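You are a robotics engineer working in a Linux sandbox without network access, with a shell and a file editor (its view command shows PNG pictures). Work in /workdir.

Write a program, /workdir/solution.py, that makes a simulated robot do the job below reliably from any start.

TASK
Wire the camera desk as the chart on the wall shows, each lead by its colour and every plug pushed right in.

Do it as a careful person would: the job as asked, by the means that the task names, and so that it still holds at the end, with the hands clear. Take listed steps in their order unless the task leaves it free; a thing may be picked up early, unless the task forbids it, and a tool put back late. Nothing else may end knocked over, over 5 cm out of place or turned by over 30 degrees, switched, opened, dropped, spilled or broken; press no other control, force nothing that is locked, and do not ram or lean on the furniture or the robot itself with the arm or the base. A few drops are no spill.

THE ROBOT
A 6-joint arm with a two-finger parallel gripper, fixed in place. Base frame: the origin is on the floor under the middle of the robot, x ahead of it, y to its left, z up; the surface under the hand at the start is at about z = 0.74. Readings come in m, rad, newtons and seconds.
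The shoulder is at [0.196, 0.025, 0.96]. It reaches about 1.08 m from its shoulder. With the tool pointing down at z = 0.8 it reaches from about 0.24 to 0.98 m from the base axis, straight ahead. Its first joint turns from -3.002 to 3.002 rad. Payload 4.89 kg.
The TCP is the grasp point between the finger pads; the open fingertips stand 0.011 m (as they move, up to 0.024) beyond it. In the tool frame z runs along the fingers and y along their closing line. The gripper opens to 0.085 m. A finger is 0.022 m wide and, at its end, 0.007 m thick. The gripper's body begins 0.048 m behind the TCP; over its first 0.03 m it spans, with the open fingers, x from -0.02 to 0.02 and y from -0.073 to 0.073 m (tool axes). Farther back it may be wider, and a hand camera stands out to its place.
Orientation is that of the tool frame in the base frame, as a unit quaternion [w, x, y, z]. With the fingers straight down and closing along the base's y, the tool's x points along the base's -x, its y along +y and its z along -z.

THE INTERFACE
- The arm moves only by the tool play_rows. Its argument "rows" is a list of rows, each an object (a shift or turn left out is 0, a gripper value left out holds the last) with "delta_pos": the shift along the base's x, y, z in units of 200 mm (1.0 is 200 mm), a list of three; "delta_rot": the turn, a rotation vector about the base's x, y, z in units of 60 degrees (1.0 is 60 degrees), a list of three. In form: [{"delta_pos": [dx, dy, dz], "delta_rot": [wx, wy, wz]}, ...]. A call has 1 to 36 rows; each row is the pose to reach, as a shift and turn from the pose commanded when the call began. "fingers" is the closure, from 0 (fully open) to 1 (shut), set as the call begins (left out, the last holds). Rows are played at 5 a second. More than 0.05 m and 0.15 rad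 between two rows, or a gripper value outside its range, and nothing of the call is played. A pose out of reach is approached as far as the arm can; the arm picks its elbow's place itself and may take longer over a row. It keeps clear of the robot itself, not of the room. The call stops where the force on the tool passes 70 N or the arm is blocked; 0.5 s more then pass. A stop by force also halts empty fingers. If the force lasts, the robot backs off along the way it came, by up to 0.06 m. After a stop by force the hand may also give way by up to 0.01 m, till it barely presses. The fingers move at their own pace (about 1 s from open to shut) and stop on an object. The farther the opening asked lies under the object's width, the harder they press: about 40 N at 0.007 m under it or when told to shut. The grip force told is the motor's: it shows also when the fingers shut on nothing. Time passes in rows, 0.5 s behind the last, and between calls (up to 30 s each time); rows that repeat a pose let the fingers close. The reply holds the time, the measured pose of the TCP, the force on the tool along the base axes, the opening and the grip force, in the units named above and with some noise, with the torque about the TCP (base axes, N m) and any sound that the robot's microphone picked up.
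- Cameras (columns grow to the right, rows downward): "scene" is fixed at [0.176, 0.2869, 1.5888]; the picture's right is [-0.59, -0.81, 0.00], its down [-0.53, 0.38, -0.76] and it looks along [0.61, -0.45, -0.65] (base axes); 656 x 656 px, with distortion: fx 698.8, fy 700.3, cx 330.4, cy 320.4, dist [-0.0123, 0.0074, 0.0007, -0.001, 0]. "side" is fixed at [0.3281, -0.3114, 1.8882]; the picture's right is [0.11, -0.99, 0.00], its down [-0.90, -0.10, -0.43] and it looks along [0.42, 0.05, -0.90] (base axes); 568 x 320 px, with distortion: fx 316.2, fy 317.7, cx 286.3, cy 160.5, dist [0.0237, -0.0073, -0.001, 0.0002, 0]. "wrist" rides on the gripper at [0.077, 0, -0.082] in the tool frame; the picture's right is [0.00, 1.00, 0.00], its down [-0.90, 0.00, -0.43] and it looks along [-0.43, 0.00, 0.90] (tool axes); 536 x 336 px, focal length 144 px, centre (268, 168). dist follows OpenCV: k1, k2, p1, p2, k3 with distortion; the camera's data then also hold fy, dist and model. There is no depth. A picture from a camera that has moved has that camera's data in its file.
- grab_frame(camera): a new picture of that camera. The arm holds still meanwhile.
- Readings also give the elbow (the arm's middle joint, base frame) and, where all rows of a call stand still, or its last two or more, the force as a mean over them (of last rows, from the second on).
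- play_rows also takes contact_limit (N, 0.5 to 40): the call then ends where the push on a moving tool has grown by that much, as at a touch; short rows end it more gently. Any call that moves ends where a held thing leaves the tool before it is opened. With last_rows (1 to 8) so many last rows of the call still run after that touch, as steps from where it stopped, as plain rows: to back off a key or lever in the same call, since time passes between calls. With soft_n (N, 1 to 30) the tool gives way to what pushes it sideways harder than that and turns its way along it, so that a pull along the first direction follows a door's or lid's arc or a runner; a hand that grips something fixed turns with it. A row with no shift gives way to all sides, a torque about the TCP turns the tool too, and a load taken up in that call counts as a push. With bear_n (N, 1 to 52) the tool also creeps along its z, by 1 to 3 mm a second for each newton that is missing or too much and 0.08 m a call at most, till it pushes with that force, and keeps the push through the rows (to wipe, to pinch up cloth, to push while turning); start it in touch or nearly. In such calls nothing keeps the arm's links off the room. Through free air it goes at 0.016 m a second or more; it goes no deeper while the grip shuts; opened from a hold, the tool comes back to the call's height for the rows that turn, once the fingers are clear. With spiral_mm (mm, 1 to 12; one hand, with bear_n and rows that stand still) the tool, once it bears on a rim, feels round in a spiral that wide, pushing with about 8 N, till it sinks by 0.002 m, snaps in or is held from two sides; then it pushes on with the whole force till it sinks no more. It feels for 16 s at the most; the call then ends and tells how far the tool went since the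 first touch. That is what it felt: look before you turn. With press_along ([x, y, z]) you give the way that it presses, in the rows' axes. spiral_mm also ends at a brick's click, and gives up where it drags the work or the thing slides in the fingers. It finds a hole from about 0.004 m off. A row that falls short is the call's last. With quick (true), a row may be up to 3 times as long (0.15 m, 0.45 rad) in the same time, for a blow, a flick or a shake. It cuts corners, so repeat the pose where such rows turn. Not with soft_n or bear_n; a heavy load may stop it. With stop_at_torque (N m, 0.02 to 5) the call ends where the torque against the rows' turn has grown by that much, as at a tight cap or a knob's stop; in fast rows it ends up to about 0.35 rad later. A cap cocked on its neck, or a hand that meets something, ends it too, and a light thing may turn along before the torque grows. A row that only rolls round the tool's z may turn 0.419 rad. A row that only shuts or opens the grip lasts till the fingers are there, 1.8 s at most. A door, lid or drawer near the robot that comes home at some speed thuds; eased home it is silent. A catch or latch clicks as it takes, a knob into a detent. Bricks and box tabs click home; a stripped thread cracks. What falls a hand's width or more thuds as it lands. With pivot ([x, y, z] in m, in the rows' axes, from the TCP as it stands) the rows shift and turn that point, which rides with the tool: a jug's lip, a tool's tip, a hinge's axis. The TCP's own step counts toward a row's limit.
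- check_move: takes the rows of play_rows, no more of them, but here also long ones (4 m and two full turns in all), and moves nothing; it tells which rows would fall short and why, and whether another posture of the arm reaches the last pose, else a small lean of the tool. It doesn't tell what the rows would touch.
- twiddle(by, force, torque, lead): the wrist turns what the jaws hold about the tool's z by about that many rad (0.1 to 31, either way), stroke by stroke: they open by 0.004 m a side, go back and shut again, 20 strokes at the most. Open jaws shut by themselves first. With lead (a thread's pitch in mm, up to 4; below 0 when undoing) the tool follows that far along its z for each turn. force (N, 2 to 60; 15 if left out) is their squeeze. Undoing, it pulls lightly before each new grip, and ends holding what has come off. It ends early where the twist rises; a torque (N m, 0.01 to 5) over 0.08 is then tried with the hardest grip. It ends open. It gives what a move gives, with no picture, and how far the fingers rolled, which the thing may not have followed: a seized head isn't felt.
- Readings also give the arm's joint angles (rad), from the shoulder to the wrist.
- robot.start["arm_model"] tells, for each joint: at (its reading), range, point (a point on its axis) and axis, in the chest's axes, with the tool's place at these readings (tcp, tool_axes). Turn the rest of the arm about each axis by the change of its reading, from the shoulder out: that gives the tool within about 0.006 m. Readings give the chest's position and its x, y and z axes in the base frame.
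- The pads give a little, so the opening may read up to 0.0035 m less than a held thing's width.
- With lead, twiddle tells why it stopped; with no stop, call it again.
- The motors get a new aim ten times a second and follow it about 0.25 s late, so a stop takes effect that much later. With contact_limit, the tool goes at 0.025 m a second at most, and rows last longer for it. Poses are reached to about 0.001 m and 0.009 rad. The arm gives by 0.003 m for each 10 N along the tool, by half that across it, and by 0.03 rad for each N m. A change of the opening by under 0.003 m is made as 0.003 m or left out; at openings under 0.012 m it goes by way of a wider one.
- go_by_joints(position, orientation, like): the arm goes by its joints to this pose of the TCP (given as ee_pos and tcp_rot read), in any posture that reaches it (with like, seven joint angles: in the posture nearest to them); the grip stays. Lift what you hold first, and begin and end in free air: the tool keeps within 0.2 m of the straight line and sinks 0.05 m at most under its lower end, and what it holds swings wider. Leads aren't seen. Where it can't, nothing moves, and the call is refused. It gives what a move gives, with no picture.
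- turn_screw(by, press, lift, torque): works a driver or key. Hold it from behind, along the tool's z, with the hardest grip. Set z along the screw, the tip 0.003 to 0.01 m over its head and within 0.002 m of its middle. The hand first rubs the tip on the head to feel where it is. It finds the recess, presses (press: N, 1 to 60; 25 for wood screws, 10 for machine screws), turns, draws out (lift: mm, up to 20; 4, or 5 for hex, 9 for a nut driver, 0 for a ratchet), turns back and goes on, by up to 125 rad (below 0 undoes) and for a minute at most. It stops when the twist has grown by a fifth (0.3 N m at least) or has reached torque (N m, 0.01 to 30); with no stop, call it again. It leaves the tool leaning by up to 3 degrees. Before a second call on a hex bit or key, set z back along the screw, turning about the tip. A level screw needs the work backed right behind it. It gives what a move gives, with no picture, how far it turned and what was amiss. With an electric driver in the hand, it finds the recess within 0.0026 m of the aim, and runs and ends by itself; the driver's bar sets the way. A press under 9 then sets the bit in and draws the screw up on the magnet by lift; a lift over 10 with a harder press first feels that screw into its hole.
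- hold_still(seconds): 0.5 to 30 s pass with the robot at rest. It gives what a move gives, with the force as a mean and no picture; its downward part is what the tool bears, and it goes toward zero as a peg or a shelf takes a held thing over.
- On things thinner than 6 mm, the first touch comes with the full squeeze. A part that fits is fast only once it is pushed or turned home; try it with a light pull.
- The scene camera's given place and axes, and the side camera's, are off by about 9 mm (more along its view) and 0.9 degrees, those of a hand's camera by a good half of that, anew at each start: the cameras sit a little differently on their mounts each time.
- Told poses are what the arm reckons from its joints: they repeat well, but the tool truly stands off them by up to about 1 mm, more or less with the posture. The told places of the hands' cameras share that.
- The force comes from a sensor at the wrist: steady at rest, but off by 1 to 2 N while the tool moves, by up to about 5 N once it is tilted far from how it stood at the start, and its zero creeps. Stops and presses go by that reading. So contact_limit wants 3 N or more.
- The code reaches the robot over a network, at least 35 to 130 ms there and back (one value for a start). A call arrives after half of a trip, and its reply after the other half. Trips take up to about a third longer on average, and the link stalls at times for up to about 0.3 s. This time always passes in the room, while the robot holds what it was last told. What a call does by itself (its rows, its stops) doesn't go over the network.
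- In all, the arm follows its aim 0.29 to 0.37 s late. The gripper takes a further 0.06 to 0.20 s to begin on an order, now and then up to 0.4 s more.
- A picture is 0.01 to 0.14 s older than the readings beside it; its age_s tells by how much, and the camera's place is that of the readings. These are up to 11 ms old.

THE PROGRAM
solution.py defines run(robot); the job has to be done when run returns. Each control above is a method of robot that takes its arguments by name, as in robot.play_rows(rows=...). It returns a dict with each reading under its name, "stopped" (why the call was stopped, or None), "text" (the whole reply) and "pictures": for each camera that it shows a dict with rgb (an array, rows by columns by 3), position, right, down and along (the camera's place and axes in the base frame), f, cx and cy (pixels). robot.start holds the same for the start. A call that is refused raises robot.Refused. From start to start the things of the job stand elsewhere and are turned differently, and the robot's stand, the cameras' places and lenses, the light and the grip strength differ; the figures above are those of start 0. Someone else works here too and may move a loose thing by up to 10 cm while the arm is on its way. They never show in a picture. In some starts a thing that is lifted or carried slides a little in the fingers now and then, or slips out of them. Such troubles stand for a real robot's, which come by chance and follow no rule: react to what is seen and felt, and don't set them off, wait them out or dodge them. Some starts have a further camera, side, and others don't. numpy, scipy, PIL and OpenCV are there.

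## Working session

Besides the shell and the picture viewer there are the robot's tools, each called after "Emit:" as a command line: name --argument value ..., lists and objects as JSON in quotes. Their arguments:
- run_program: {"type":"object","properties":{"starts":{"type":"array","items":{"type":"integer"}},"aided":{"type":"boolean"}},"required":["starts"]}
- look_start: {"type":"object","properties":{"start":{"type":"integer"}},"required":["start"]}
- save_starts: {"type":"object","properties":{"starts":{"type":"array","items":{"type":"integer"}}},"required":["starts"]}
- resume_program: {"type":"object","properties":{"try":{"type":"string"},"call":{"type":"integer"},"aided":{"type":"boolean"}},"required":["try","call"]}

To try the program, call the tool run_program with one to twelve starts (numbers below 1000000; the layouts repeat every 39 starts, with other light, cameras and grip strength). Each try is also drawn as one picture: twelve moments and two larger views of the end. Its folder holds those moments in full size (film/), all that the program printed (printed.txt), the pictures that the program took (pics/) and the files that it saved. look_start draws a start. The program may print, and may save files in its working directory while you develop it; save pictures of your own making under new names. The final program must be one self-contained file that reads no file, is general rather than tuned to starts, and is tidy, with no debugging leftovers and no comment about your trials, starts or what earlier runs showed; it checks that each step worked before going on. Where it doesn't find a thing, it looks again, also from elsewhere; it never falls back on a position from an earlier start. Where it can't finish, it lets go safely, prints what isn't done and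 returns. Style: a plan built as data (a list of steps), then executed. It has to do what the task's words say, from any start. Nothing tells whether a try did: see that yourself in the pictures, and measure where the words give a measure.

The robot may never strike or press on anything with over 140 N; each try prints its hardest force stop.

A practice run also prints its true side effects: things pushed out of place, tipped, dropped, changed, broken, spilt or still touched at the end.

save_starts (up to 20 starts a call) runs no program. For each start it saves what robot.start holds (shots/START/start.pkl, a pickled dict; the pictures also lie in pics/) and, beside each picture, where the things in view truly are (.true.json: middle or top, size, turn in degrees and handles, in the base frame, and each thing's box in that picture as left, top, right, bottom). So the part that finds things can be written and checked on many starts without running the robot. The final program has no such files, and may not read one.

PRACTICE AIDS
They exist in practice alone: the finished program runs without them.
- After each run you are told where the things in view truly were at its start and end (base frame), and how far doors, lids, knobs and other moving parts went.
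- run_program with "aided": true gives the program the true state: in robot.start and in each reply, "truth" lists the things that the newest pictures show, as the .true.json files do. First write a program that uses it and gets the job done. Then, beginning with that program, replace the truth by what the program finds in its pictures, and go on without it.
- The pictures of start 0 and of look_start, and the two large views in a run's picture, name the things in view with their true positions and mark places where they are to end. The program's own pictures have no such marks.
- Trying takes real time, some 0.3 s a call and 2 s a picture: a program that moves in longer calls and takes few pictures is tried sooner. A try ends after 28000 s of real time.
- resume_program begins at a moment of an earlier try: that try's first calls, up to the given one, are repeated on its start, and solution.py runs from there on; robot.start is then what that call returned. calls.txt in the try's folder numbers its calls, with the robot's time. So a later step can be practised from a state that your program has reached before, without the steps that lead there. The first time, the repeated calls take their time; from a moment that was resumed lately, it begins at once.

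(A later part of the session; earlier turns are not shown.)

Emit:
run_program --starts '[2003,2006,2009,2014,2017,2020,2023,2026,2029,2032,2035,2038]'

```text
start 2003: the program ran to its end; ended at 563 s after 358 calls; force stops 0; side effects: none; picture: runs/021_start2003/film.png
truly, at the start (base frame, m): red lead middle [0.64, 0.131, 0.743]; red plug middle [0.745, 0.18, 0.747], turned -84.0 degrees; red plug middle [0.753, 0.105, 0.747], turned -84.0 degrees; blue lead middle [0.613, -0.133, 0.743]; blue plug middle [0.642, -0.027, 0.747], turned -41.0 degrees; blue plug middle [0.737, -0.081, 0.747], turned -53.0 degrees; yellow lead middle [0.606, -0.154, 0.745]; yellow plug middle [0.723, -0.151, 0.748], turned -106.0 degrees; yellow plug middle [0.699, -0.222, 0.747], turned -108.0 degrees; green lead middle [0.57, -0.391, 0.743]; green plug middle [0.676, -0.324, 0.747], turned -75.0 degrees; green plug middle [0.696, -0.396, 0.747], turned -75.0 degrees; purple lead middle [0.577, -0.523, 0.743]; purple plug middle [0.674, -0.46, 0.747], turned -76.0 degrees; purple plug middle [0.693, -0.532, 0.747], turned -76.0 degrees
truly, at the end (base frame, m): red lead middle [0.671, 0.025, 0.763]; red plug middle [0.775, 0.115, 0.78], turned -90.0 degrees; red plug middle [0.775, -0.065, 0.78], turned -91.0 degrees; blue lead middle [0.669, -0.049, 0.76]; blue plug middle [0.775, 0.02, 0.78], turned -89.0 degrees; blue plug middle [0.775, -0.118, 0.78], turned -90.0 degrees; yellow lead middle [0.673, -0.266, 0.759]; yellow plug middle [0.775, -0.171, 0.78], turned -88.0 degrees; yellow plug middle [0.775, -0.36, 0.78], turned -91.0 degrees; green lead middle [0.68, -0.339, 0.759]; green plug middle [0.786, -0.223, 0.78], turned -90.0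 degrees; green plug middle [0.786, -0.455, 0.78], turned -90.0 degrees; purple lead middle [0.687, -0.413, 0.766]; purple plug middle [0.775, -0.276, 0.78], turned -89.0 degrees; purple plug middle [0.775, -0.55, 0.78], turned -90.0 degrees

start 2006: the program ran to its end; ended at 617 s after 386 calls; force stops 0; side effects: none; picture: runs/021_start2006/film.png
truly, at the start (base frame, m): red lead middle [0.588, 0.089, 0.743]; red plug middle [0.703, 0.105, 0.747], turned -101.0 degrees; red plug middle [0.689, 0.031, 0.747], turned -101.0 degrees; blue lead middle [0.638, -0.116, 0.743]; blue plug middle [0.72, -0.034, 0.747], turned -63.0 degrees; blue plug middle [0.753, -0.101, 0.747], turned -63.0 degrees; yellow lead middle [0.633, -0.26, 0.743]; yellow plug middle [0.718, -0.18, 0.747], turned -66.0 degrees; yellow plug middle [0.748, -0.249, 0.747], turned -65.0 degrees; green lead middle [0.591, -0.338, 0.745]; green plug middle [0.715, -0.32, 0.747], turned -96.0 degrees; green plug middle [0.706, -0.378, 0.747], turned -93.0 degrees; purple lead middle [0.505, -0.489, 0.743]; purple plug middle [0.612, -0.444, 0.747], turned -86.0 degrees; purple plug middle [0.617, -0.519, 0.747], turned -86.0 degrees
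truly, at the end (base frame, m): red lead middle [0.671, 0.025, 0.763]; red plug middle [0.775, 0.115, 0.78], turned -90.0 degrees; red plug middle [0.775, -0.065, 0.78], turned -91.0 degrees; blue lead middle [0.669, -0.049, 0.76]; blue plug middle [0.775, 0.02, 0.78], turned -90.0 degrees; blue plug middle [0.775, -0.118, 0.78], turned -91.0 degrees; yellow lead middle [0.673, -0.265, 0.759]; yellow plug middle [0.775, -0.171, 0.78], turned -89.0 degrees; yellow plug middle [0.775, -0.36, 0.78], turned -91.0 degrees; green lead middle [0.68, -0.34, 0.76]; green plug middle [0.786, -0.223, 0.78], turned -90.0 degrees; green plug middle [0.786, -0.455, 0.78], turned -90.0 degrees; purple lead middle [0.687, -0.412, 0.766]; purple plug middle [0.775, -0.275, 0.78], turned -89.0 degrees; purple plug middle [0.775, -0.55, 0.78], turned -91.0 degrees

start 2009: the program ran to its end; ended at 593 s after 388 calls; force stops 0; side effects: none; picture: runs/021_start2009/film.png
truly, at the start (base frame, m): red lead middle [0.566, 0.183, 0.743]; red plug middle [0.681, 0.17, 0.747], turned -115.0 degrees; red plug middle [0.649, 0.102, 0.747], turned -115.0 degrees; blue lead middle [0.62, 0.024, 0.743]; blue plug middle [0.729, 0.062, 0.747], turned -90.0 degrees; blue plug middle [0.729, -0.013, 0.747], turned -90.0 degrees; yellow lead middle [0.623, -0.237, 0.743]; yellow plug middle [0.71, -0.161, 0.747], turned -68.0 degrees; yellow plug middle [0.739, -0.23, 0.747], turned -68.0 degrees; green lead middle [0.586, -0.289, 0.745]; green plug middle [0.71, -0.288, 0.747], turned -106.0 degrees; green plug middle [0.693, -0.36, 0.747], turned -108.0 degrees; purple lead middle [0.623, -0.419, 0.743]; purple plug middle [0.74, -0.414, 0.747], turned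 -105.0 degrees; purple plug middle [0.718, -0.485, 0.747], turned -106.0 degrees
truly, at the end (base frame, m): red lead middle [0.671, 0.075, 0.763]; red plug middle [0.775, 0.165, 0.78], turned -89.0 degrees; red plug middle [0.775, -0.015, 0.78], turned -90.0 degrees; blue lead middle [0.669, 0.0, 0.76]; blue plug middle [0.775, 0.07, 0.78], turned -90.0 degrees; blue plug middle [0.775, -0.067, 0.78], turned -90.0 degrees; yellow lead middle [0.673, -0.215, 0.76]; yellow plug middle [0.775, -0.12, 0.78], turned -89.0 degrees; yellow plug middle [0.775, -0.31, 0.78], turned -91.0 degrees; green lead middle [0.679, -0.289, 0.763]; green plug middle [0.786, -0.173, 0.78], turned -90.0 degrees; green plug middle [0.786, -0.405, 0.78], turned -90.0 degrees; purple lead middle [0.687, -0.362, 0.767]; purple plug middle [0.775, -0.225, 0.78], turned -89.0 degrees; purple plug middle [0.775, -0.5, 0.78], turned -91.0 degrees

start 2014: the program ran to its end; ended at 531 s after 354 calls; force stops 0; side effects: none; picture: runs/021_start2014/film.png
truly, at the start (base frame, m): red lead middle [0.553, 0.08, 0.743]; red plug middle [0.668, 0.095, 0.747], turned -102.0 degrees; red plug middle [0.653, 0.021, 0.747], turned -102.0 degrees; blue lead middle [0.569, -0.098, 0.743]; blue plug middle [0.667, -0.041, 0.747], turned -78.0 degrees; blue plug middle [0.686, -0.114, 0.747], turned -80.0 degrees; yellow lead middle [0.579, -0.234, 0.743]; yellow plug middle [0.697, -0.224, 0.747], turned -102.0 degrees; yellow plug middle [0.674, -0.295, 0.747], turned -105.0 degrees; green lead middle [0.582, -0.381, 0.743]; green plug middle [0.704, -0.352, 0.747], turned -94.0 degrees; green plug middle [0.699, -0.426, 0.747], turned -94.0 degrees; purple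 lead middle [0.588, -0.605, 0.743]; purple plug middle [0.658, -0.514, 0.747], turned -56.0 degrees; purple plug middle [0.7, -0.576, 0.747], turned -56.0 degrees
truly, at the end (base frame, m): red lead middle [0.621, 0.025, 0.763]; red plug middle [0.725, 0.115, 0.78], turned -90.0 degrees; red plug middle [0.725, -0.065, 0.78], turned -90.0 degrees; blue lead middle [0.619, -0.048, 0.76]; blue plug middle [0.725, 0.02, 0.78], turned -90.0 degrees; blue plug middle [0.725, -0.118, 0.78], turned -90.0 degrees; yellow lead middle [0.623, -0.265, 0.759]; yellow plug middle [0.725, -0.17, 0.78], turned -89.0 degrees; yellow plug middle [0.725, -0.36, 0.78], turned -90.0 degrees; green lead middle [0.629, -0.338, 0.763]; green plug middle [0.736, -0.223, 0.78], turned -90.0 degrees; green plug middle [0.736, -0.455, 0.78], turned -90.0 degrees; purple lead middle [0.637, -0.413, 0.767]; purple plug middle [0.725, -0.275, 0.78], turned -89.0 degrees; purple plug middle [0.725, -0.55, 0.78], turned -91.0 degrees

start 2017: the program ran to its end; ended at 560 s after 361 calls; force stops 0; side effects: none; picture: runs/021_start2017/film.png
truly, at the start (base frame, m): red lead middle [0.546, 0.064, 0.745]; red plug middle [0.642, 0.134, 0.747], turned -72.0 degrees; red plug middle [0.662, 0.054, 0.748], turned -76.0 degrees; blue lead middle [0.588, -0.041, 0.743]; blue plug middle [0.698, -0.032, 0.747], turned -106.0 degrees; blue plug middle [0.69, -0.105, 0.747], turned -105.0 degrees; yellow lead middle [0.588, -0.172, 0.743]; yellow plug middle [0.703, -0.194, 0.747], turned -119.0 degrees; yellow plug middle [0.665, -0.256, 0.747], turned -119.0 degrees; green lead middle [0.577, -0.413, 0.743]; green plug middle [0.684, -0.348, 0.747], turned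 -76.0 degrees; green plug middle [0.702, -0.421, 0.747], turned -76.0 degrees; purple lead middle [0.601, -0.551, 0.743]; purple plug middle [0.713, -0.522, 0.747], turned -94.0 degrees; purple plug middle [0.708, -0.597, 0.747], turned -94.0 degrees
truly, at the end (base frame, m): red lead middle [0.671, 0.025, 0.762]; red plug middle [0.775, 0.115, 0.78], turned -89.0 degrees; red plug middle [0.775, -0.065, 0.78], turned -91.0 degrees; blue lead middle [0.669, -0.048, 0.76]; blue plug middle [0.775, 0.02, 0.78], turned -89.0 degrees; blue plug middle [0.775, -0.118, 0.78], turned -90.0 degrees; yellow lead middle [0.673, -0.265, 0.759]; yellow plug middle [0.775, -0.17, 0.78], turned -90.0 degrees; yellow plug middle [0.775, -0.36, 0.78], turned -91.0 degrees; green lead middle [0.679, -0.339, 0.763]; green plug middle [0.786, -0.223, 0.78], turned -90.0 degrees; green plug middle [0.786, -0.455, 0.78], turned -90.0 degrees; purple lead middle [0.687, -0.413, 0.767]; purple plug middle [0.775, -0.275, 0.78], turned -89.0 degrees; purple plug middle [0.775, -0.55, 0.78], turned -91.0 degrees

start 2020: the program ran to its end; ended at 630 s after 399 calls; force stops 0; side effects: none; picture: runs/021_start2020/film.png
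truly, at the start (base frame, m): red lead middle [0.562, 0.061, 0.743]; red plug middle [0.672, 0.097, 0.747], turned -91.0 degrees; red plug middle [0.671, 0.022, 0.747], turned -91.0 degrees; blue lead middle [0.588, -0.083, 0.743]; blue plug middle [0.691, -0.03, 0.747], turned -82.0 degrees; blue plug middle [0.702, -0.104, 0.747], turned -82.0 degrees; yellow lead middle [0.579, -0.22, 0.743]; yellow plug middle [0.692, -0.194, 0.747], turned -96.0 degrees; yellow plug middle [0.684, -0.269, 0.747], turned -96.0 degrees; green lead middle [0.566, -0.374, 0.743]; green plug middle [0.686, -0.335, 0.747], turned -89.0 degrees; green plug middle [0.687, -0.41, 0.747], turned -89.0 degrees; purple lead middle [0.597, -0.527, 0.743]; purple plug middle [0.712, -0.523, 0.747], turned -107.0 degrees; purple plug middle [0.691, -0.595, 0.747], turned -107.0 degrees
truly, at the end (base frame, m): red lead middle [0.671, -0.025, 0.763]; red plug middle [0.775, 0.065, 0.78], turned -89.0 degrees; red plug middle [0.775, -0.115, 0.78], turned -91.0 degrees; blue lead middle [0.669, -0.099, 0.76]; blue plug middle [0.775, -0.03, 0.78], turned -90.0 degrees; blue plug middle [0.775, -0.168, 0.78], turned -90.0 degrees; yellow lead middle [0.673, -0.315, 0.76]; yellow plug middle [0.775, -0.22, 0.78], turned -89.0 degrees; yellow plug middle [0.775, -0.41, 0.78], turned -91.0 degrees; green lead middle [0.68, -0.39, 0.76]; green plug middle [0.786, -0.273, 0.78], turned -90.0 degrees; green plug middle [0.786, -0.505, 0.78], turned -90.0 degrees; purple lead middle [0.687, -0.462, 0.767]; purple plug middle [0.775, -0.325, 0.78], turned -89.0 degrees; purple plug middle [0.775, -0.6, 0.78], turned -91.0 degrees

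start 2023: the program ran to its end; ended at 610 s after 391 calls; force stops 0; side effects: none; picture: runs/021_start2023/film.png
truly, at the start (base frame, m): red lead middle [0.519, 0.012, 0.743]; red plug middle [0.62, 0.069, 0.747], turned -80.0 degrees; red plug middle [0.633, -0.005, 0.747], turned -80.0 degrees; blue lead middle [0.637, -0.049, 0.743]; blue plug middle [0.754, -0.003, 0.747], turned -115.0 degrees; blue plug middle [0.722, -0.072, 0.747], turned -115.0 degrees; yellow lead middle [0.596, -0.247, 0.743]; yellow plug middle [0.7, -0.196, 0.747], turned -83.0 degrees; yellow plug middle [0.71, -0.27, 0.747], turned -83.0 degrees; green lead middle [0.617, -0.458, 0.743]; green plug middle [0.724, -0.393, 0.747], turned -76.0 degrees; green plug middle [0.743, -0.465, 0.747], turned -76.0 degrees; purple lead middle [0.557, -0.605, 0.743]; purple plug middle [0.652, -0.537, 0.747], turned -73.0 degrees; purple plug middle [0.673, -0.609, 0.747], turned -73.0 degrees
truly, at the end (base frame, m): red lead middle [0.672, -0.025, 0.762]; red plug middle [0.775, 0.065, 0.78], turned -90.0 degrees; red plug middle [0.775, -0.115, 0.78], turned -90.0 degrees; blue lead middle [0.682, -0.138, 0.761]; blue plug middle [0.775, -0.03, 0.78], turned -90.0 degrees; blue plug middle [0.775, -0.167, 0.78], turned -90.0 degrees; yellow lead middle [0.673, -0.315, 0.759]; yellow plug middle [0.775, -0.22, 0.78], turned -90.0 degrees; yellow plug middle [0.775, -0.41, 0.78], turned -90.0 degrees; green lead middle [0.679, -0.389, 0.763]; green plug middle [0.786, -0.273, 0.78], turned -90.0 degrees; green plug middle [0.786, -0.505, 0.78], turned -90.0 degrees; purple lead middle [0.687, -0.463, 0.767]; purple plug middle [0.775, -0.325, 0.78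], turned -90.0 degrees; purple plug middle [0.775, -0.6, 0.78], turned -90.0 degrees

start 2026: the program ran to its end; ended at 541 s after 361 calls; force stops 0; side effects: none; picture: runs/021_start2026/film.png
truly, at the start (base frame, m): red lead middle [0.581, 0.041, 0.743]; red plug middle [0.691, 0.077, 0.747], turned -91.0 degrees; red plug middle [0.689, 0.002, 0.747], turned -91.0 degrees; blue lead middle [0.573, -0.092, 0.743]; blue plug middle [0.686, -0.07, 0.747], turned -98.0 degrees; blue plug middle [0.676, -0.144, 0.747], turned -98.0 degrees; yellow lead middle [0.538, -0.343, 0.743]; yellow plug middle [0.625, -0.267, 0.747], turned -68.0 degrees; yellow plug middle [0.654, -0.336, 0.747], turned -68.0 degrees; green lead middle [0.565, -0.461, 0.743]; green plug middle [0.689, -0.44, 0.747], turned -97.0 degrees; green plug middle [0.679, -0.514, 0.747], turned -98.0 degrees; purple lead middle [0.552, -0.649, 0.743]; purple plug middle [0.645, -0.579, 0.747], turned -72.0 degrees; purple plug middle [0.668, -0.651, 0.747], turned -72.0 degrees
truly, at the end (base frame, m): red lead middle [0.621, -0.075, 0.764]; red plug middle [0.725, 0.014, 0.78], turned -89.0 degrees; red plug middle [0.725, -0.165, 0.78], turned -91.0 degrees; blue lead middle [0.619, -0.149, 0.76]; blue plug middle [0.725, -0.08, 0.781], turned -90.0 degrees; blue plug middle [0.725, -0.218, 0.78], turned -90.0 degrees; yellow lead middle [0.623, -0.365, 0.759]; yellow plug middle [0.725, -0.271, 0.78], turned -90.0 degrees; yellow plug middle [0.725, -0.46, 0.78], turned -91.0 degrees; green lead middle [0.63, -0.439, 0.759]; green plug middle [0.736, -0.323, 0.78], turned -90.0 degrees; green plug middle [0.736, -0.555, 0.78], turned -90.0 degrees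; purple lead middle [0.637, -0.513, 0.767]; purple plug middle [0.725, -0.376, 0.78], turned -89.0 degrees; purple plug middle [0.725, -0.65, 0.78], turned -91.0 degrees

start 2029: the program ran to its end; ended at 582 s after 372 calls; force stops 0; side effects: none; picture: runs/021_start2029/film.png
truly, at the start (base frame, m): red lead middle [0.516, -0.068, 0.743]; red plug middle [0.63, -0.05, 0.747], turned -100.0 degrees; red plug middle [0.617, -0.124, 0.747], turned -100.0 degrees; blue lead middle [0.559, -0.175, 0.743]; blue plug middle [0.681, -0.179, 0.747], turned -120.0 degrees; blue plug middle [0.643, -0.244, 0.747], turned -120.0 degrees; yellow lead middle [0.578, -0.399, 0.743]; yellow plug middle [0.654, -0.312, 0.747], turned -60.0 degrees; yellow plug middle [0.692, -0.376, 0.747], turned -60.0 degrees; green lead middle [0.535, -0.537, 0.744]; green plug middle [0.637, -0.455, 0.747], turned -67.0 degrees; green plug middle [0.655, -0.528, 0.747], turned -65.0 degrees; purple lead middle [0.575, -0.627, 0.745]; purple plug middle [0.689, -0.647, 0.747], turned -119.0 degrees; purple plug middle [0.653, -0.713, 0.747], turned -119.0 degrees
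truly, at the end (base frame, m): red lead middle [0.621, -0.125, 0.763]; red plug middle [0.725, -0.035, 0.78], turned -89.0 degrees; red plug middle [0.725, -0.215, 0.78], turned -90.0 degrees; blue lead middle [0.62, -0.215, 0.76]; blue plug middle [0.725, -0.13, 0.78], turned -89.0 degrees; blue plug middle [0.725, -0.268, 0.78], turned -90.0 degrees; yellow lead middle [0.625, -0.411, 0.76]; yellow plug middle [0.725, -0.321, 0.78], turned -89.0 degrees; yellow plug middle [0.725, -0.51, 0.78], turned -91.0 degrees; green lead middle [0.649, -0.476, 0.765]; green plug middle [0.736, -0.373, 0.78], turned -90.0 degrees; green plug middle [0.736, -0.605, 0.78], turned -91.0 degrees; purple lead middle [0.646, -0.557, 0.772]; purple plug middle [0.725, -0.426, 0.78], turned -88.0 degrees; purple plug middle [0.725, -0.7, 0.78], turned -92.0 degrees

start 2032: the program ran to its end; ended at 624 s after 412 calls; force stops 0; side effects: none; picture: runs/021_start2032/film.png
truly, at the start (base frame, m): red lead middle [0.681, 0.134, 0.743]; red plug middle [0.797, 0.142, 0.747], turned -105.0 degrees; red plug middle [0.777, 0.069, 0.747], turned -105.0 degrees; blue lead middle [0.593, -0.072, 0.744]; blue plug middle [0.708, -0.044, 0.747], turned -95.0 degrees; blue plug middle [0.695, -0.131, 0.748], turned -101.0 degrees; yellow lead middle [0.686, -0.148, 0.743]; yellow plug middle [0.798, -0.121, 0.747], turned -96.0 degrees; yellow plug middle [0.791, -0.196, 0.747], turned -95.0 degrees; green lead middle [0.66, -0.319, 0.743]; green plug middle [0.786, -0.319, 0.747], turned -107.0 degrees; green plug middle [0.764, -0.391, 0.747], turned -107.0 degrees; purple lead middle [0.633, -0.538, 0.743]; purple plug middle [0.745, -0.508, 0.747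], turned -93.0 degrees; purple plug middle [0.74, -0.583, 0.747], turned -93.0 degrees
truly, at the end (base frame, m): red lead middle [0.721, 0.025, 0.763]; red plug middle [0.825, 0.114, 0.78], turned -90.0 degrees; red plug middle [0.825, -0.065, 0.78], turned -91.0 degrees; blue lead middle [0.719, -0.048, 0.76]; blue plug middle [0.825, 0.02, 0.78], turned -90.0 degrees; blue plug middle [0.825, -0.118, 0.78], turned -90.0 degrees; yellow lead middle [0.723, -0.265, 0.759]; yellow plug middle [0.825, -0.171, 0.78], turned -89.0 degrees; yellow plug middle [0.825, -0.36, 0.78], turned -91.0 degrees; green lead middle [0.73, -0.34, 0.76]; green plug middle [0.836, -0.223, 0.78], turned -90.0 degrees; green plug middle [0.836, -0.455, 0.78], turned -90.0 degrees; purple lead middle [0.737, -0.412, 0.766]; purple plug middle [0.825, -0.276, 0.78], turned -89.0 degrees; purple plug middle [0.825, -0.55, 0.78], turned -91.0 degrees

start 2035: the program ran to its end; ended at 662 s after 447 calls; force stops 0; side effects: none; picture: runs/021_start2035/film.png
truly, at the start (base frame, m): red lead middle [0.51, -0.041, 0.743]; red plug middle [0.624, -0.019, 0.747], turned -98.0 degrees; red plug middle [0.613, -0.093, 0.747], turned -98.0 degrees; blue lead middle [0.612, -0.046, 0.751]; blue plug middle [0.723, -0.008, 0.747], turned -90.0 degrees; blue plug middle [0.723, -0.083, 0.747], turned -90.0 degrees; yellow lead middle [0.642, -0.216, 0.743]; yellow plug middle [0.733, -0.144, 0.747], turned -70.0 degrees; yellow plug middle [0.758, -0.215, 0.747], turned -70.0 degrees; green lead middle [0.625, -0.459, 0.743]; green plug middle [0.725, -0.404, 0.747], turned -64.0 degrees; green plug middle [0.757, -0.471, 0.747], turned -64.0 degrees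; purple lead middle [0.511, -0.596, 0.743]; purple plug middle [0.598, -0.519, 0.747], turned -67.0 degrees; purple plug middle [0.627, -0.588, 0.747], turned -67.0 degrees
truly, at the end (base frame, m): red lead middle [0.671, -0.025, 0.763]; red plug middle [0.775, 0.065, 0.78], turned -89.0 degrees; red plug middle [0.775, -0.115, 0.78], turned -90.0 degrees; blue lead middle [0.667, -0.101, 0.763]; blue plug middle [0.775, -0.03, 0.78], turned -90.0 degrees; blue plug middle [0.775, -0.168, 0.78], turned -90.0 degrees; yellow lead middle [0.673, -0.315, 0.76]; yellow plug middle [0.775, -0.22, 0.78], turned -90.0 degrees; yellow plug middle [0.775, -0.41, 0.78], turned -91.0 degrees; green lead middle [0.681, -0.379, 0.761]; green plug middle [0.786, -0.273, 0.78], turned -90.0 degrees; green plug middle [0.786, -0.505, 0.78], turned -90.0 degrees; purple lead middle [0.687, -0.462, 0.767]; purple plug middle [0.775, -0.326, 0.78], turned -89.0 degrees; purple plug middle [0.775, -0.6, 0.78], turned -91.0 degrees
blue lead, switcher CAM 2: the fingers shut to 0.0000 m; looking again

start 2038: the program ran to its end; ended at 713 s after 456 calls; force stops 0; side effects: none; picture: runs/021_start2038/film.png
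truly, at the start (base frame, m): red lead middle [0.672, 0.17, 0.743]; red plug middle [0.768, 0.233, 0.747], turned -76.0 degrees; red plug middle [0.787, 0.161, 0.747], turned -76.0 degrees; blue lead middle [0.606, -0.045, 0.744]; blue plug middle [0.698, 0.027, 0.747], turned -71.0 degrees; blue plug middle [0.722, -0.046, 0.748], turned -71.0 degrees; yellow lead middle [0.634, -0.11, 0.745]; yellow plug middle [0.746, -0.126, 0.747], turned -117.0 degrees; yellow plug middle [0.72, -0.186, 0.747], turned -113.0 degrees; green lead middle [0.654, -0.234, 0.744]; green plug middle [0.773, -0.279, 0.747], turned -129.0 degrees; green plug middle [0.725, -0.337, 0.747], turned -129.0 degrees; purple lead middle [0.688, -0.363, 0.743]; purple plug middle [0.804, -0.368, 0.747], turned -111.0 degrees; purple plug middle [0.776, -0.438, 0.747], turned -111.0 degrees
truly, at the end (base frame, m): red lead middle [0.722, 0.075, 0.763]; red plug middle [0.826, 0.165, 0.78], turned -90.0 degrees; red plug middle [0.825, -0.015, 0.78], turned -90.0 degrees; blue lead middle [0.724, -0.019, 0.761]; blue plug middle [0.825, 0.07, 0.78], turned -90.0 degrees; blue plug middle [0.825, -0.068, 0.78], turned -90.0 degrees; yellow lead middle [0.73, -0.19, 0.768]; yellow plug middle [0.825, -0.12, 0.78], turned -90.0 degrees; yellow plug middle [0.825, -0.31, 0.78], turned -90.0 degrees; green lead middle [0.729, -0.29, 0.763]; green plug middle [0.836, -0.173, 0.78], turned -90.0 degrees; green plug middle [0.836, -0.405, 0.78], turned -90.0 degrees; purple lead middle [0.738, -0.362, 0.763]; purple plug middle [0.825, -0.226, 0.78], turned -89.0 degrees; purple plug middle [0.825, -0.499, 0.78], turned -92.0 degrees
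```

View /workdir/runs/021_start2035/film.png

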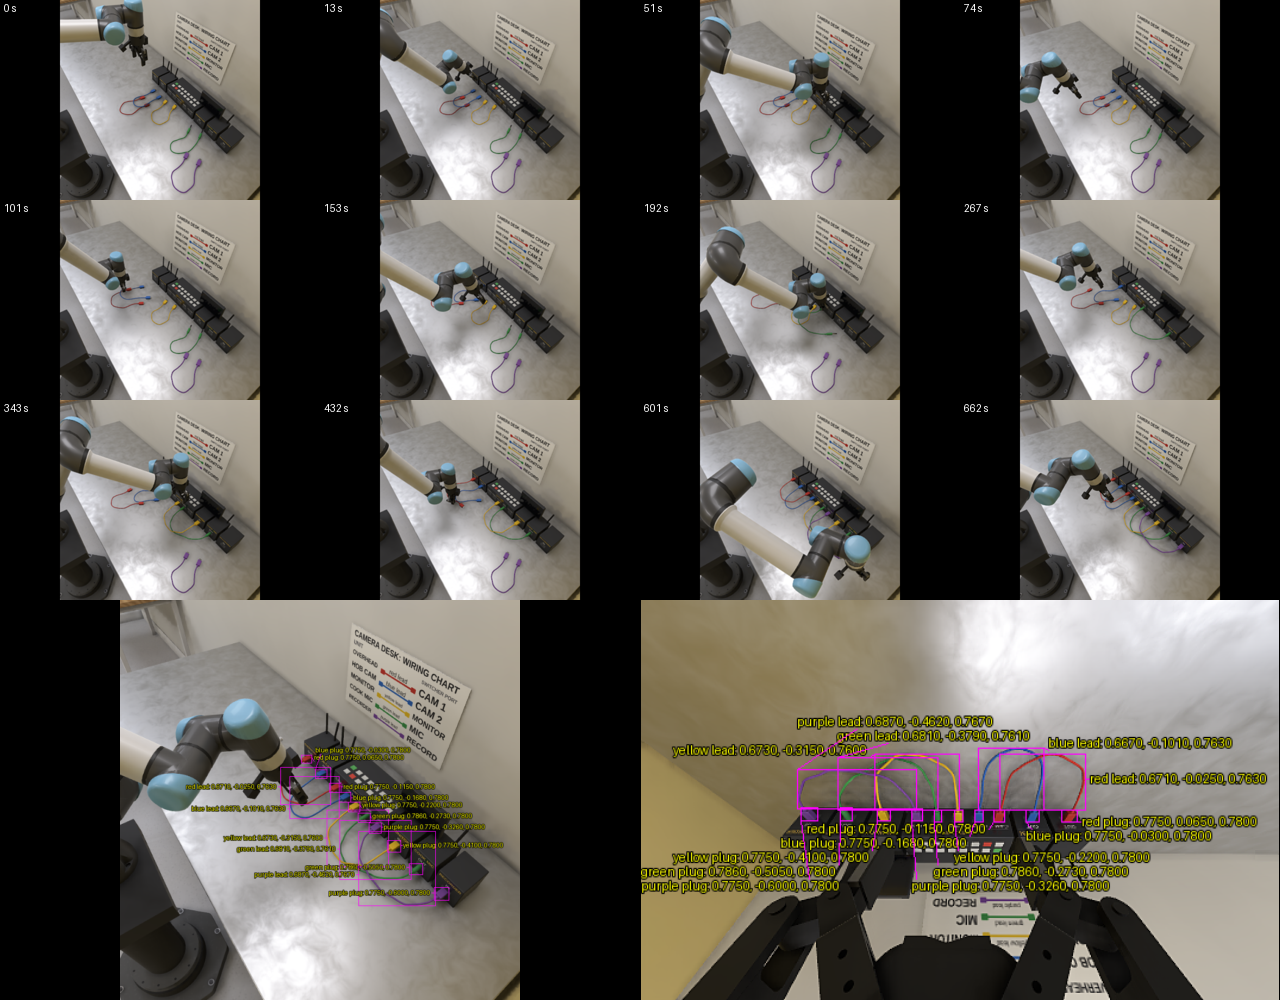

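```bash
cd /workdir; for d in runs/020_* runs/021_*; do if [ -s $d/printed.txt ]; then echo "== $d"; cat $d/printed.txt; fi; done; grep -n "fingers shut to" -B25 -A12 solution.py | head -90; cat runs/021_start2035/calls.txt | sed -n 1,12p
```

```text
== runs/020_start1024
yellow lead, switcher MONITOR: the yellow plug cannot be got at; looking again
yellow lead, switcher MONITOR: the yellow plug cannot be got at; looking again
yellow lead, switcher MONITOR: the yellow plug cannot be got at; looking again
yellow lead, switcher MONITOR: the yellow plug cannot be got at; looking again
yellow lead, switcher MONITOR: something lay under the fingers; looking again
== runs/020_start1026
purple lead, switcher RECORD: something lay under the fingers; looking again
purple lead, switcher RECORD: something lay under the fingers; looking again
purple lead, switcher RECORD: something lay under the fingers; looking again
purple lead, switcher RECORD: something lay under the fingers; looking again
purple lead, switcher RECORD: something lay under the fingers; looking again
purple lead, switcher RECORD: something lay under the fingers; looking again
== runs/020_start1040
yellow lead, switcher MONITOR: something lay under the fingers; looking again
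== runs/020_start1046
yellow lead, MONITOR in: something lay under the fingers; looking again
yellow lead, MONITOR in: something lay under the fingers; looking again
yellow lead, MONITOR in: something lay under the fingers; looking again
== runs/020_start1047
green lead, switcher MIC: the plug was not found; looking again
== runs/021_start2035
blue lead, switcher CAM 2: the fingers shut to 0.0000 m; looking again
1139-            return
1140-        seen, fit = fit_plug([self.arm.look()], colour, plug, [0.003, 0.003, 0.0005, 0.02, 0.02, 0.05], (0.005, 0.002))
1141-        if fit < 0.45 or np.linalg.norm(seen.origin - plug.origin) > 0.004:
1142-            self.doubted.append(plug.origin)
1143-            raise Trouble(f"the {colour} plug is not where it was seen")
1144-
1145-    def let_go(self, opening):
1146-        """Open the fingers a little and draw them out the way they came."""
1147-        self.arm.grip(opening)
1148-        if self.arm.feel(backed_off(self.arm.tool, self.level(HOVER_Z))):
1149-            self.arm.grip(opening + 0.012)
1150-            self.arm.feel(backed_off(self.arm.tool, self.level(HOVER_Z)), limit=12)
1151-
1152-    def take(self, grip, width, slack=0.0022):
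1153-        """Go down to a grip, or to the desk if that is higher, and shut the fingers on a thing of that width."""
1154-        arm = self.arm
1155-        arm.aim = arm.tool
1156-        arm.feel(grip.tool, limit=6, step=0.004)
1157-        sunk = min(grip.tool.out([FINGER / 2, 0, TIP])[2] - self.level(0.0), 0.0)
1158-        if arm.tool.origin[2] > grip.tool.origin[2] - sunk + 0.0025:
1159-            trouble = "something lay under the fingers"
1160-        else:
1161-            arm.grip(max(width - 0.012, 0))
1162-            if -0.0022 < arm.gap - width < slack:
1163-                return
1164:            trouble = f"the fingers shut to {arm.gap:.4f} m"
1165-        self.missed.append(grip)
1166-        self.let_go(grip.opening)
1167-        raise Trouble(trouble)
1168-
1169-    def take_plug(self, colour, plug, grip):
1170-        """Take hold of a plug; gives its frame in the tool's."""
1171-        self.hover(grip, colour, plug)
1172-        self.take(grip, KINDS[colour].width)
1173-        # The pads centre the plug and square it up.
1174-        held = self.arm.tool.relate(plug)
1175-        return Frame(held.origin * [1, 0, 1], turn([0, -np.arctan2(held.axes[2, 0], held.axes[0, 0]), 0]))
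1176-
1 0.1 s grab_frame
2 0.1 s grab_frame
3 0.2 s grab_frame
4 4.8 s play_rows
5 4.8 s grab_frame
6 6.7 s play_rows
7 6.7 s grab_frame
8 6.8 s grab_frame
9 6.8 s grab_frame
10 9.3 s play_rows
11 9.4 s grab_frame
12 11.5 s play_rows
```

```bash
cd /workdir; md5sum solution.py runs/021_start2035/solution.py runs/020_start1020/solution.py; python3 -m py_compile solution.py && echo compiles; grep -nEi "open\(|pickle|imwrite|imread|np\.save|np\.load|truth|debug|dbg|trial|start [0-9]|TODO" solution.py; grep -nE "^(import|from) " solution.py; grep -n "print(" solution.py; grep -n "CHART_ROWS" -A8 solution.py | head -24; tail -40 solution.py
```

```text
8db86005e3b9d4f221f148a70194fff9  solution.py
8db86005e3b9d4f221f148a70194fff9  runs/021_start2035/solution.py
8db86005e3b9d4f221f148a70194fff9  runs/020_start1020/solution.py
compiles
7:from dataclasses import dataclass
8:from functools import cache
9:from itertools import product
11:import cv2
12:import numpy as np
13:from scipy.ndimage import gaussian_filter
14:from scipy.optimize import least_squares
15:from scipy.spatial import cKDTree
16:from scipy.spatial.transform import Rotation
1337:                print(f"{trouble}; looking again")
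1378:                print(f"{colour} lead, {port}: {trouble}; looking again")
1406:                    print(f"{colour} lead, {port}: {trouble}")
1440:            print(f"Not done: {step.name} ({trouble}). No lead is plugged in.")
1455:            print(f"{'Left for later' if step.port else 'Not done'}: {step.name} ({trouble}).")
39:CHART_ROWS = [("OVERHEAD out", "switcher CAM 1"), ("HOB CAM out", "switcher CAM 2"), ("switcher MONITOR", "MONITOR in"),
40-              ("switcher MIC", "COOK MIC out"), ("switcher RECORD", "RECORDER in")]
41-
42-# The colours of the leads as the cameras see them, in their order round the colour wheel.
43-COLOURS = {"red": (190, 65, 58), "yellow": (210, 170, 45), "green": (66, 122, 66),
44-           "blue": (60, 100, 170), "purple": (108, 68, 125)}
45-
46-
47-@dataclass(frozen=True)
--
944:    lead_of = {port: lead for lead in CHART_ROWS for port in lead}
945-    course_of = cache(lambda lead, seated: course_with(lying, lead, seated))
946-
947-    @cache
948-    def covering_cost(port, lead, seated):
949-        course = course_of(lead, seated)
950-        if port in lead:
951-            course = course[:20] if port == lead[1] else course[-20:]
952-        by_panel = np.clip(1 + lying[port].origin[0] / 0.12, 0, 1)
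--
966:            cost = sum(covering_cost(port, lead, frozenset(lead) - set(empty)) for lead in CHART_ROWS)
967-            cost += 0.01 * rank + sum(1.5 for other in empty if other not in lead_of[port] and winds(port, other))
968-            later_cost, later = min(orders(empty[:rank] + empty[rank + 1:]).values(), default=(0.0, []))
969-            found[port] = (cost + later_cost, [port] + later)
    name: str
    action: object
    port: str = None


PREPARATION = [Step("find the units", Job.find_units), Step("read the chart", Job.read_chart),
               Step("find the ports", Job.find_ports), Step("find the leads", Job.find_leads)]
CLOSING = [Step("see that every plug is right in", Job.inspect), Step("take the hand away", Job.withdraw)]


def wiring_plan(job, given_up):
    """The steps that are left, with the plugs in the best order for the way they lie."""
    _, order = min(best_orders(job.lying, job.filled, job.blocking).values(), default=(0.0, []))
    return [Step(f"plug the {job.colour_of(port)} lead into {port}", Job.connect, port)
            for port in order if port not in given_up] + CLOSING


def run(robot):
    job = Job(robot)
    for step in PREPARATION:
        try:
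            step.action(job)
        except Trouble as trouble:
            print(f"Not done: {step.name} ({trouble}). No lead is plugged in.")
            return
    given_up, replans = set(), 0
    plan = wiring_plan(job, given_up)
    while plan:
        step = plan.pop(0)
        try:
            if step.port:
                step.action(job, step.port, may_replan=replans < 12 and not given_up)
            else:
                step.action(job)
        except Replan:
            replans += 1
            plan = wiring_plan(job, given_up)
        except Trouble as trouble:
            print(f"{'Left for later' if step.port else 'Not done'}: {step.name} ({trouble}).")
            given_up.add(step.port)
```

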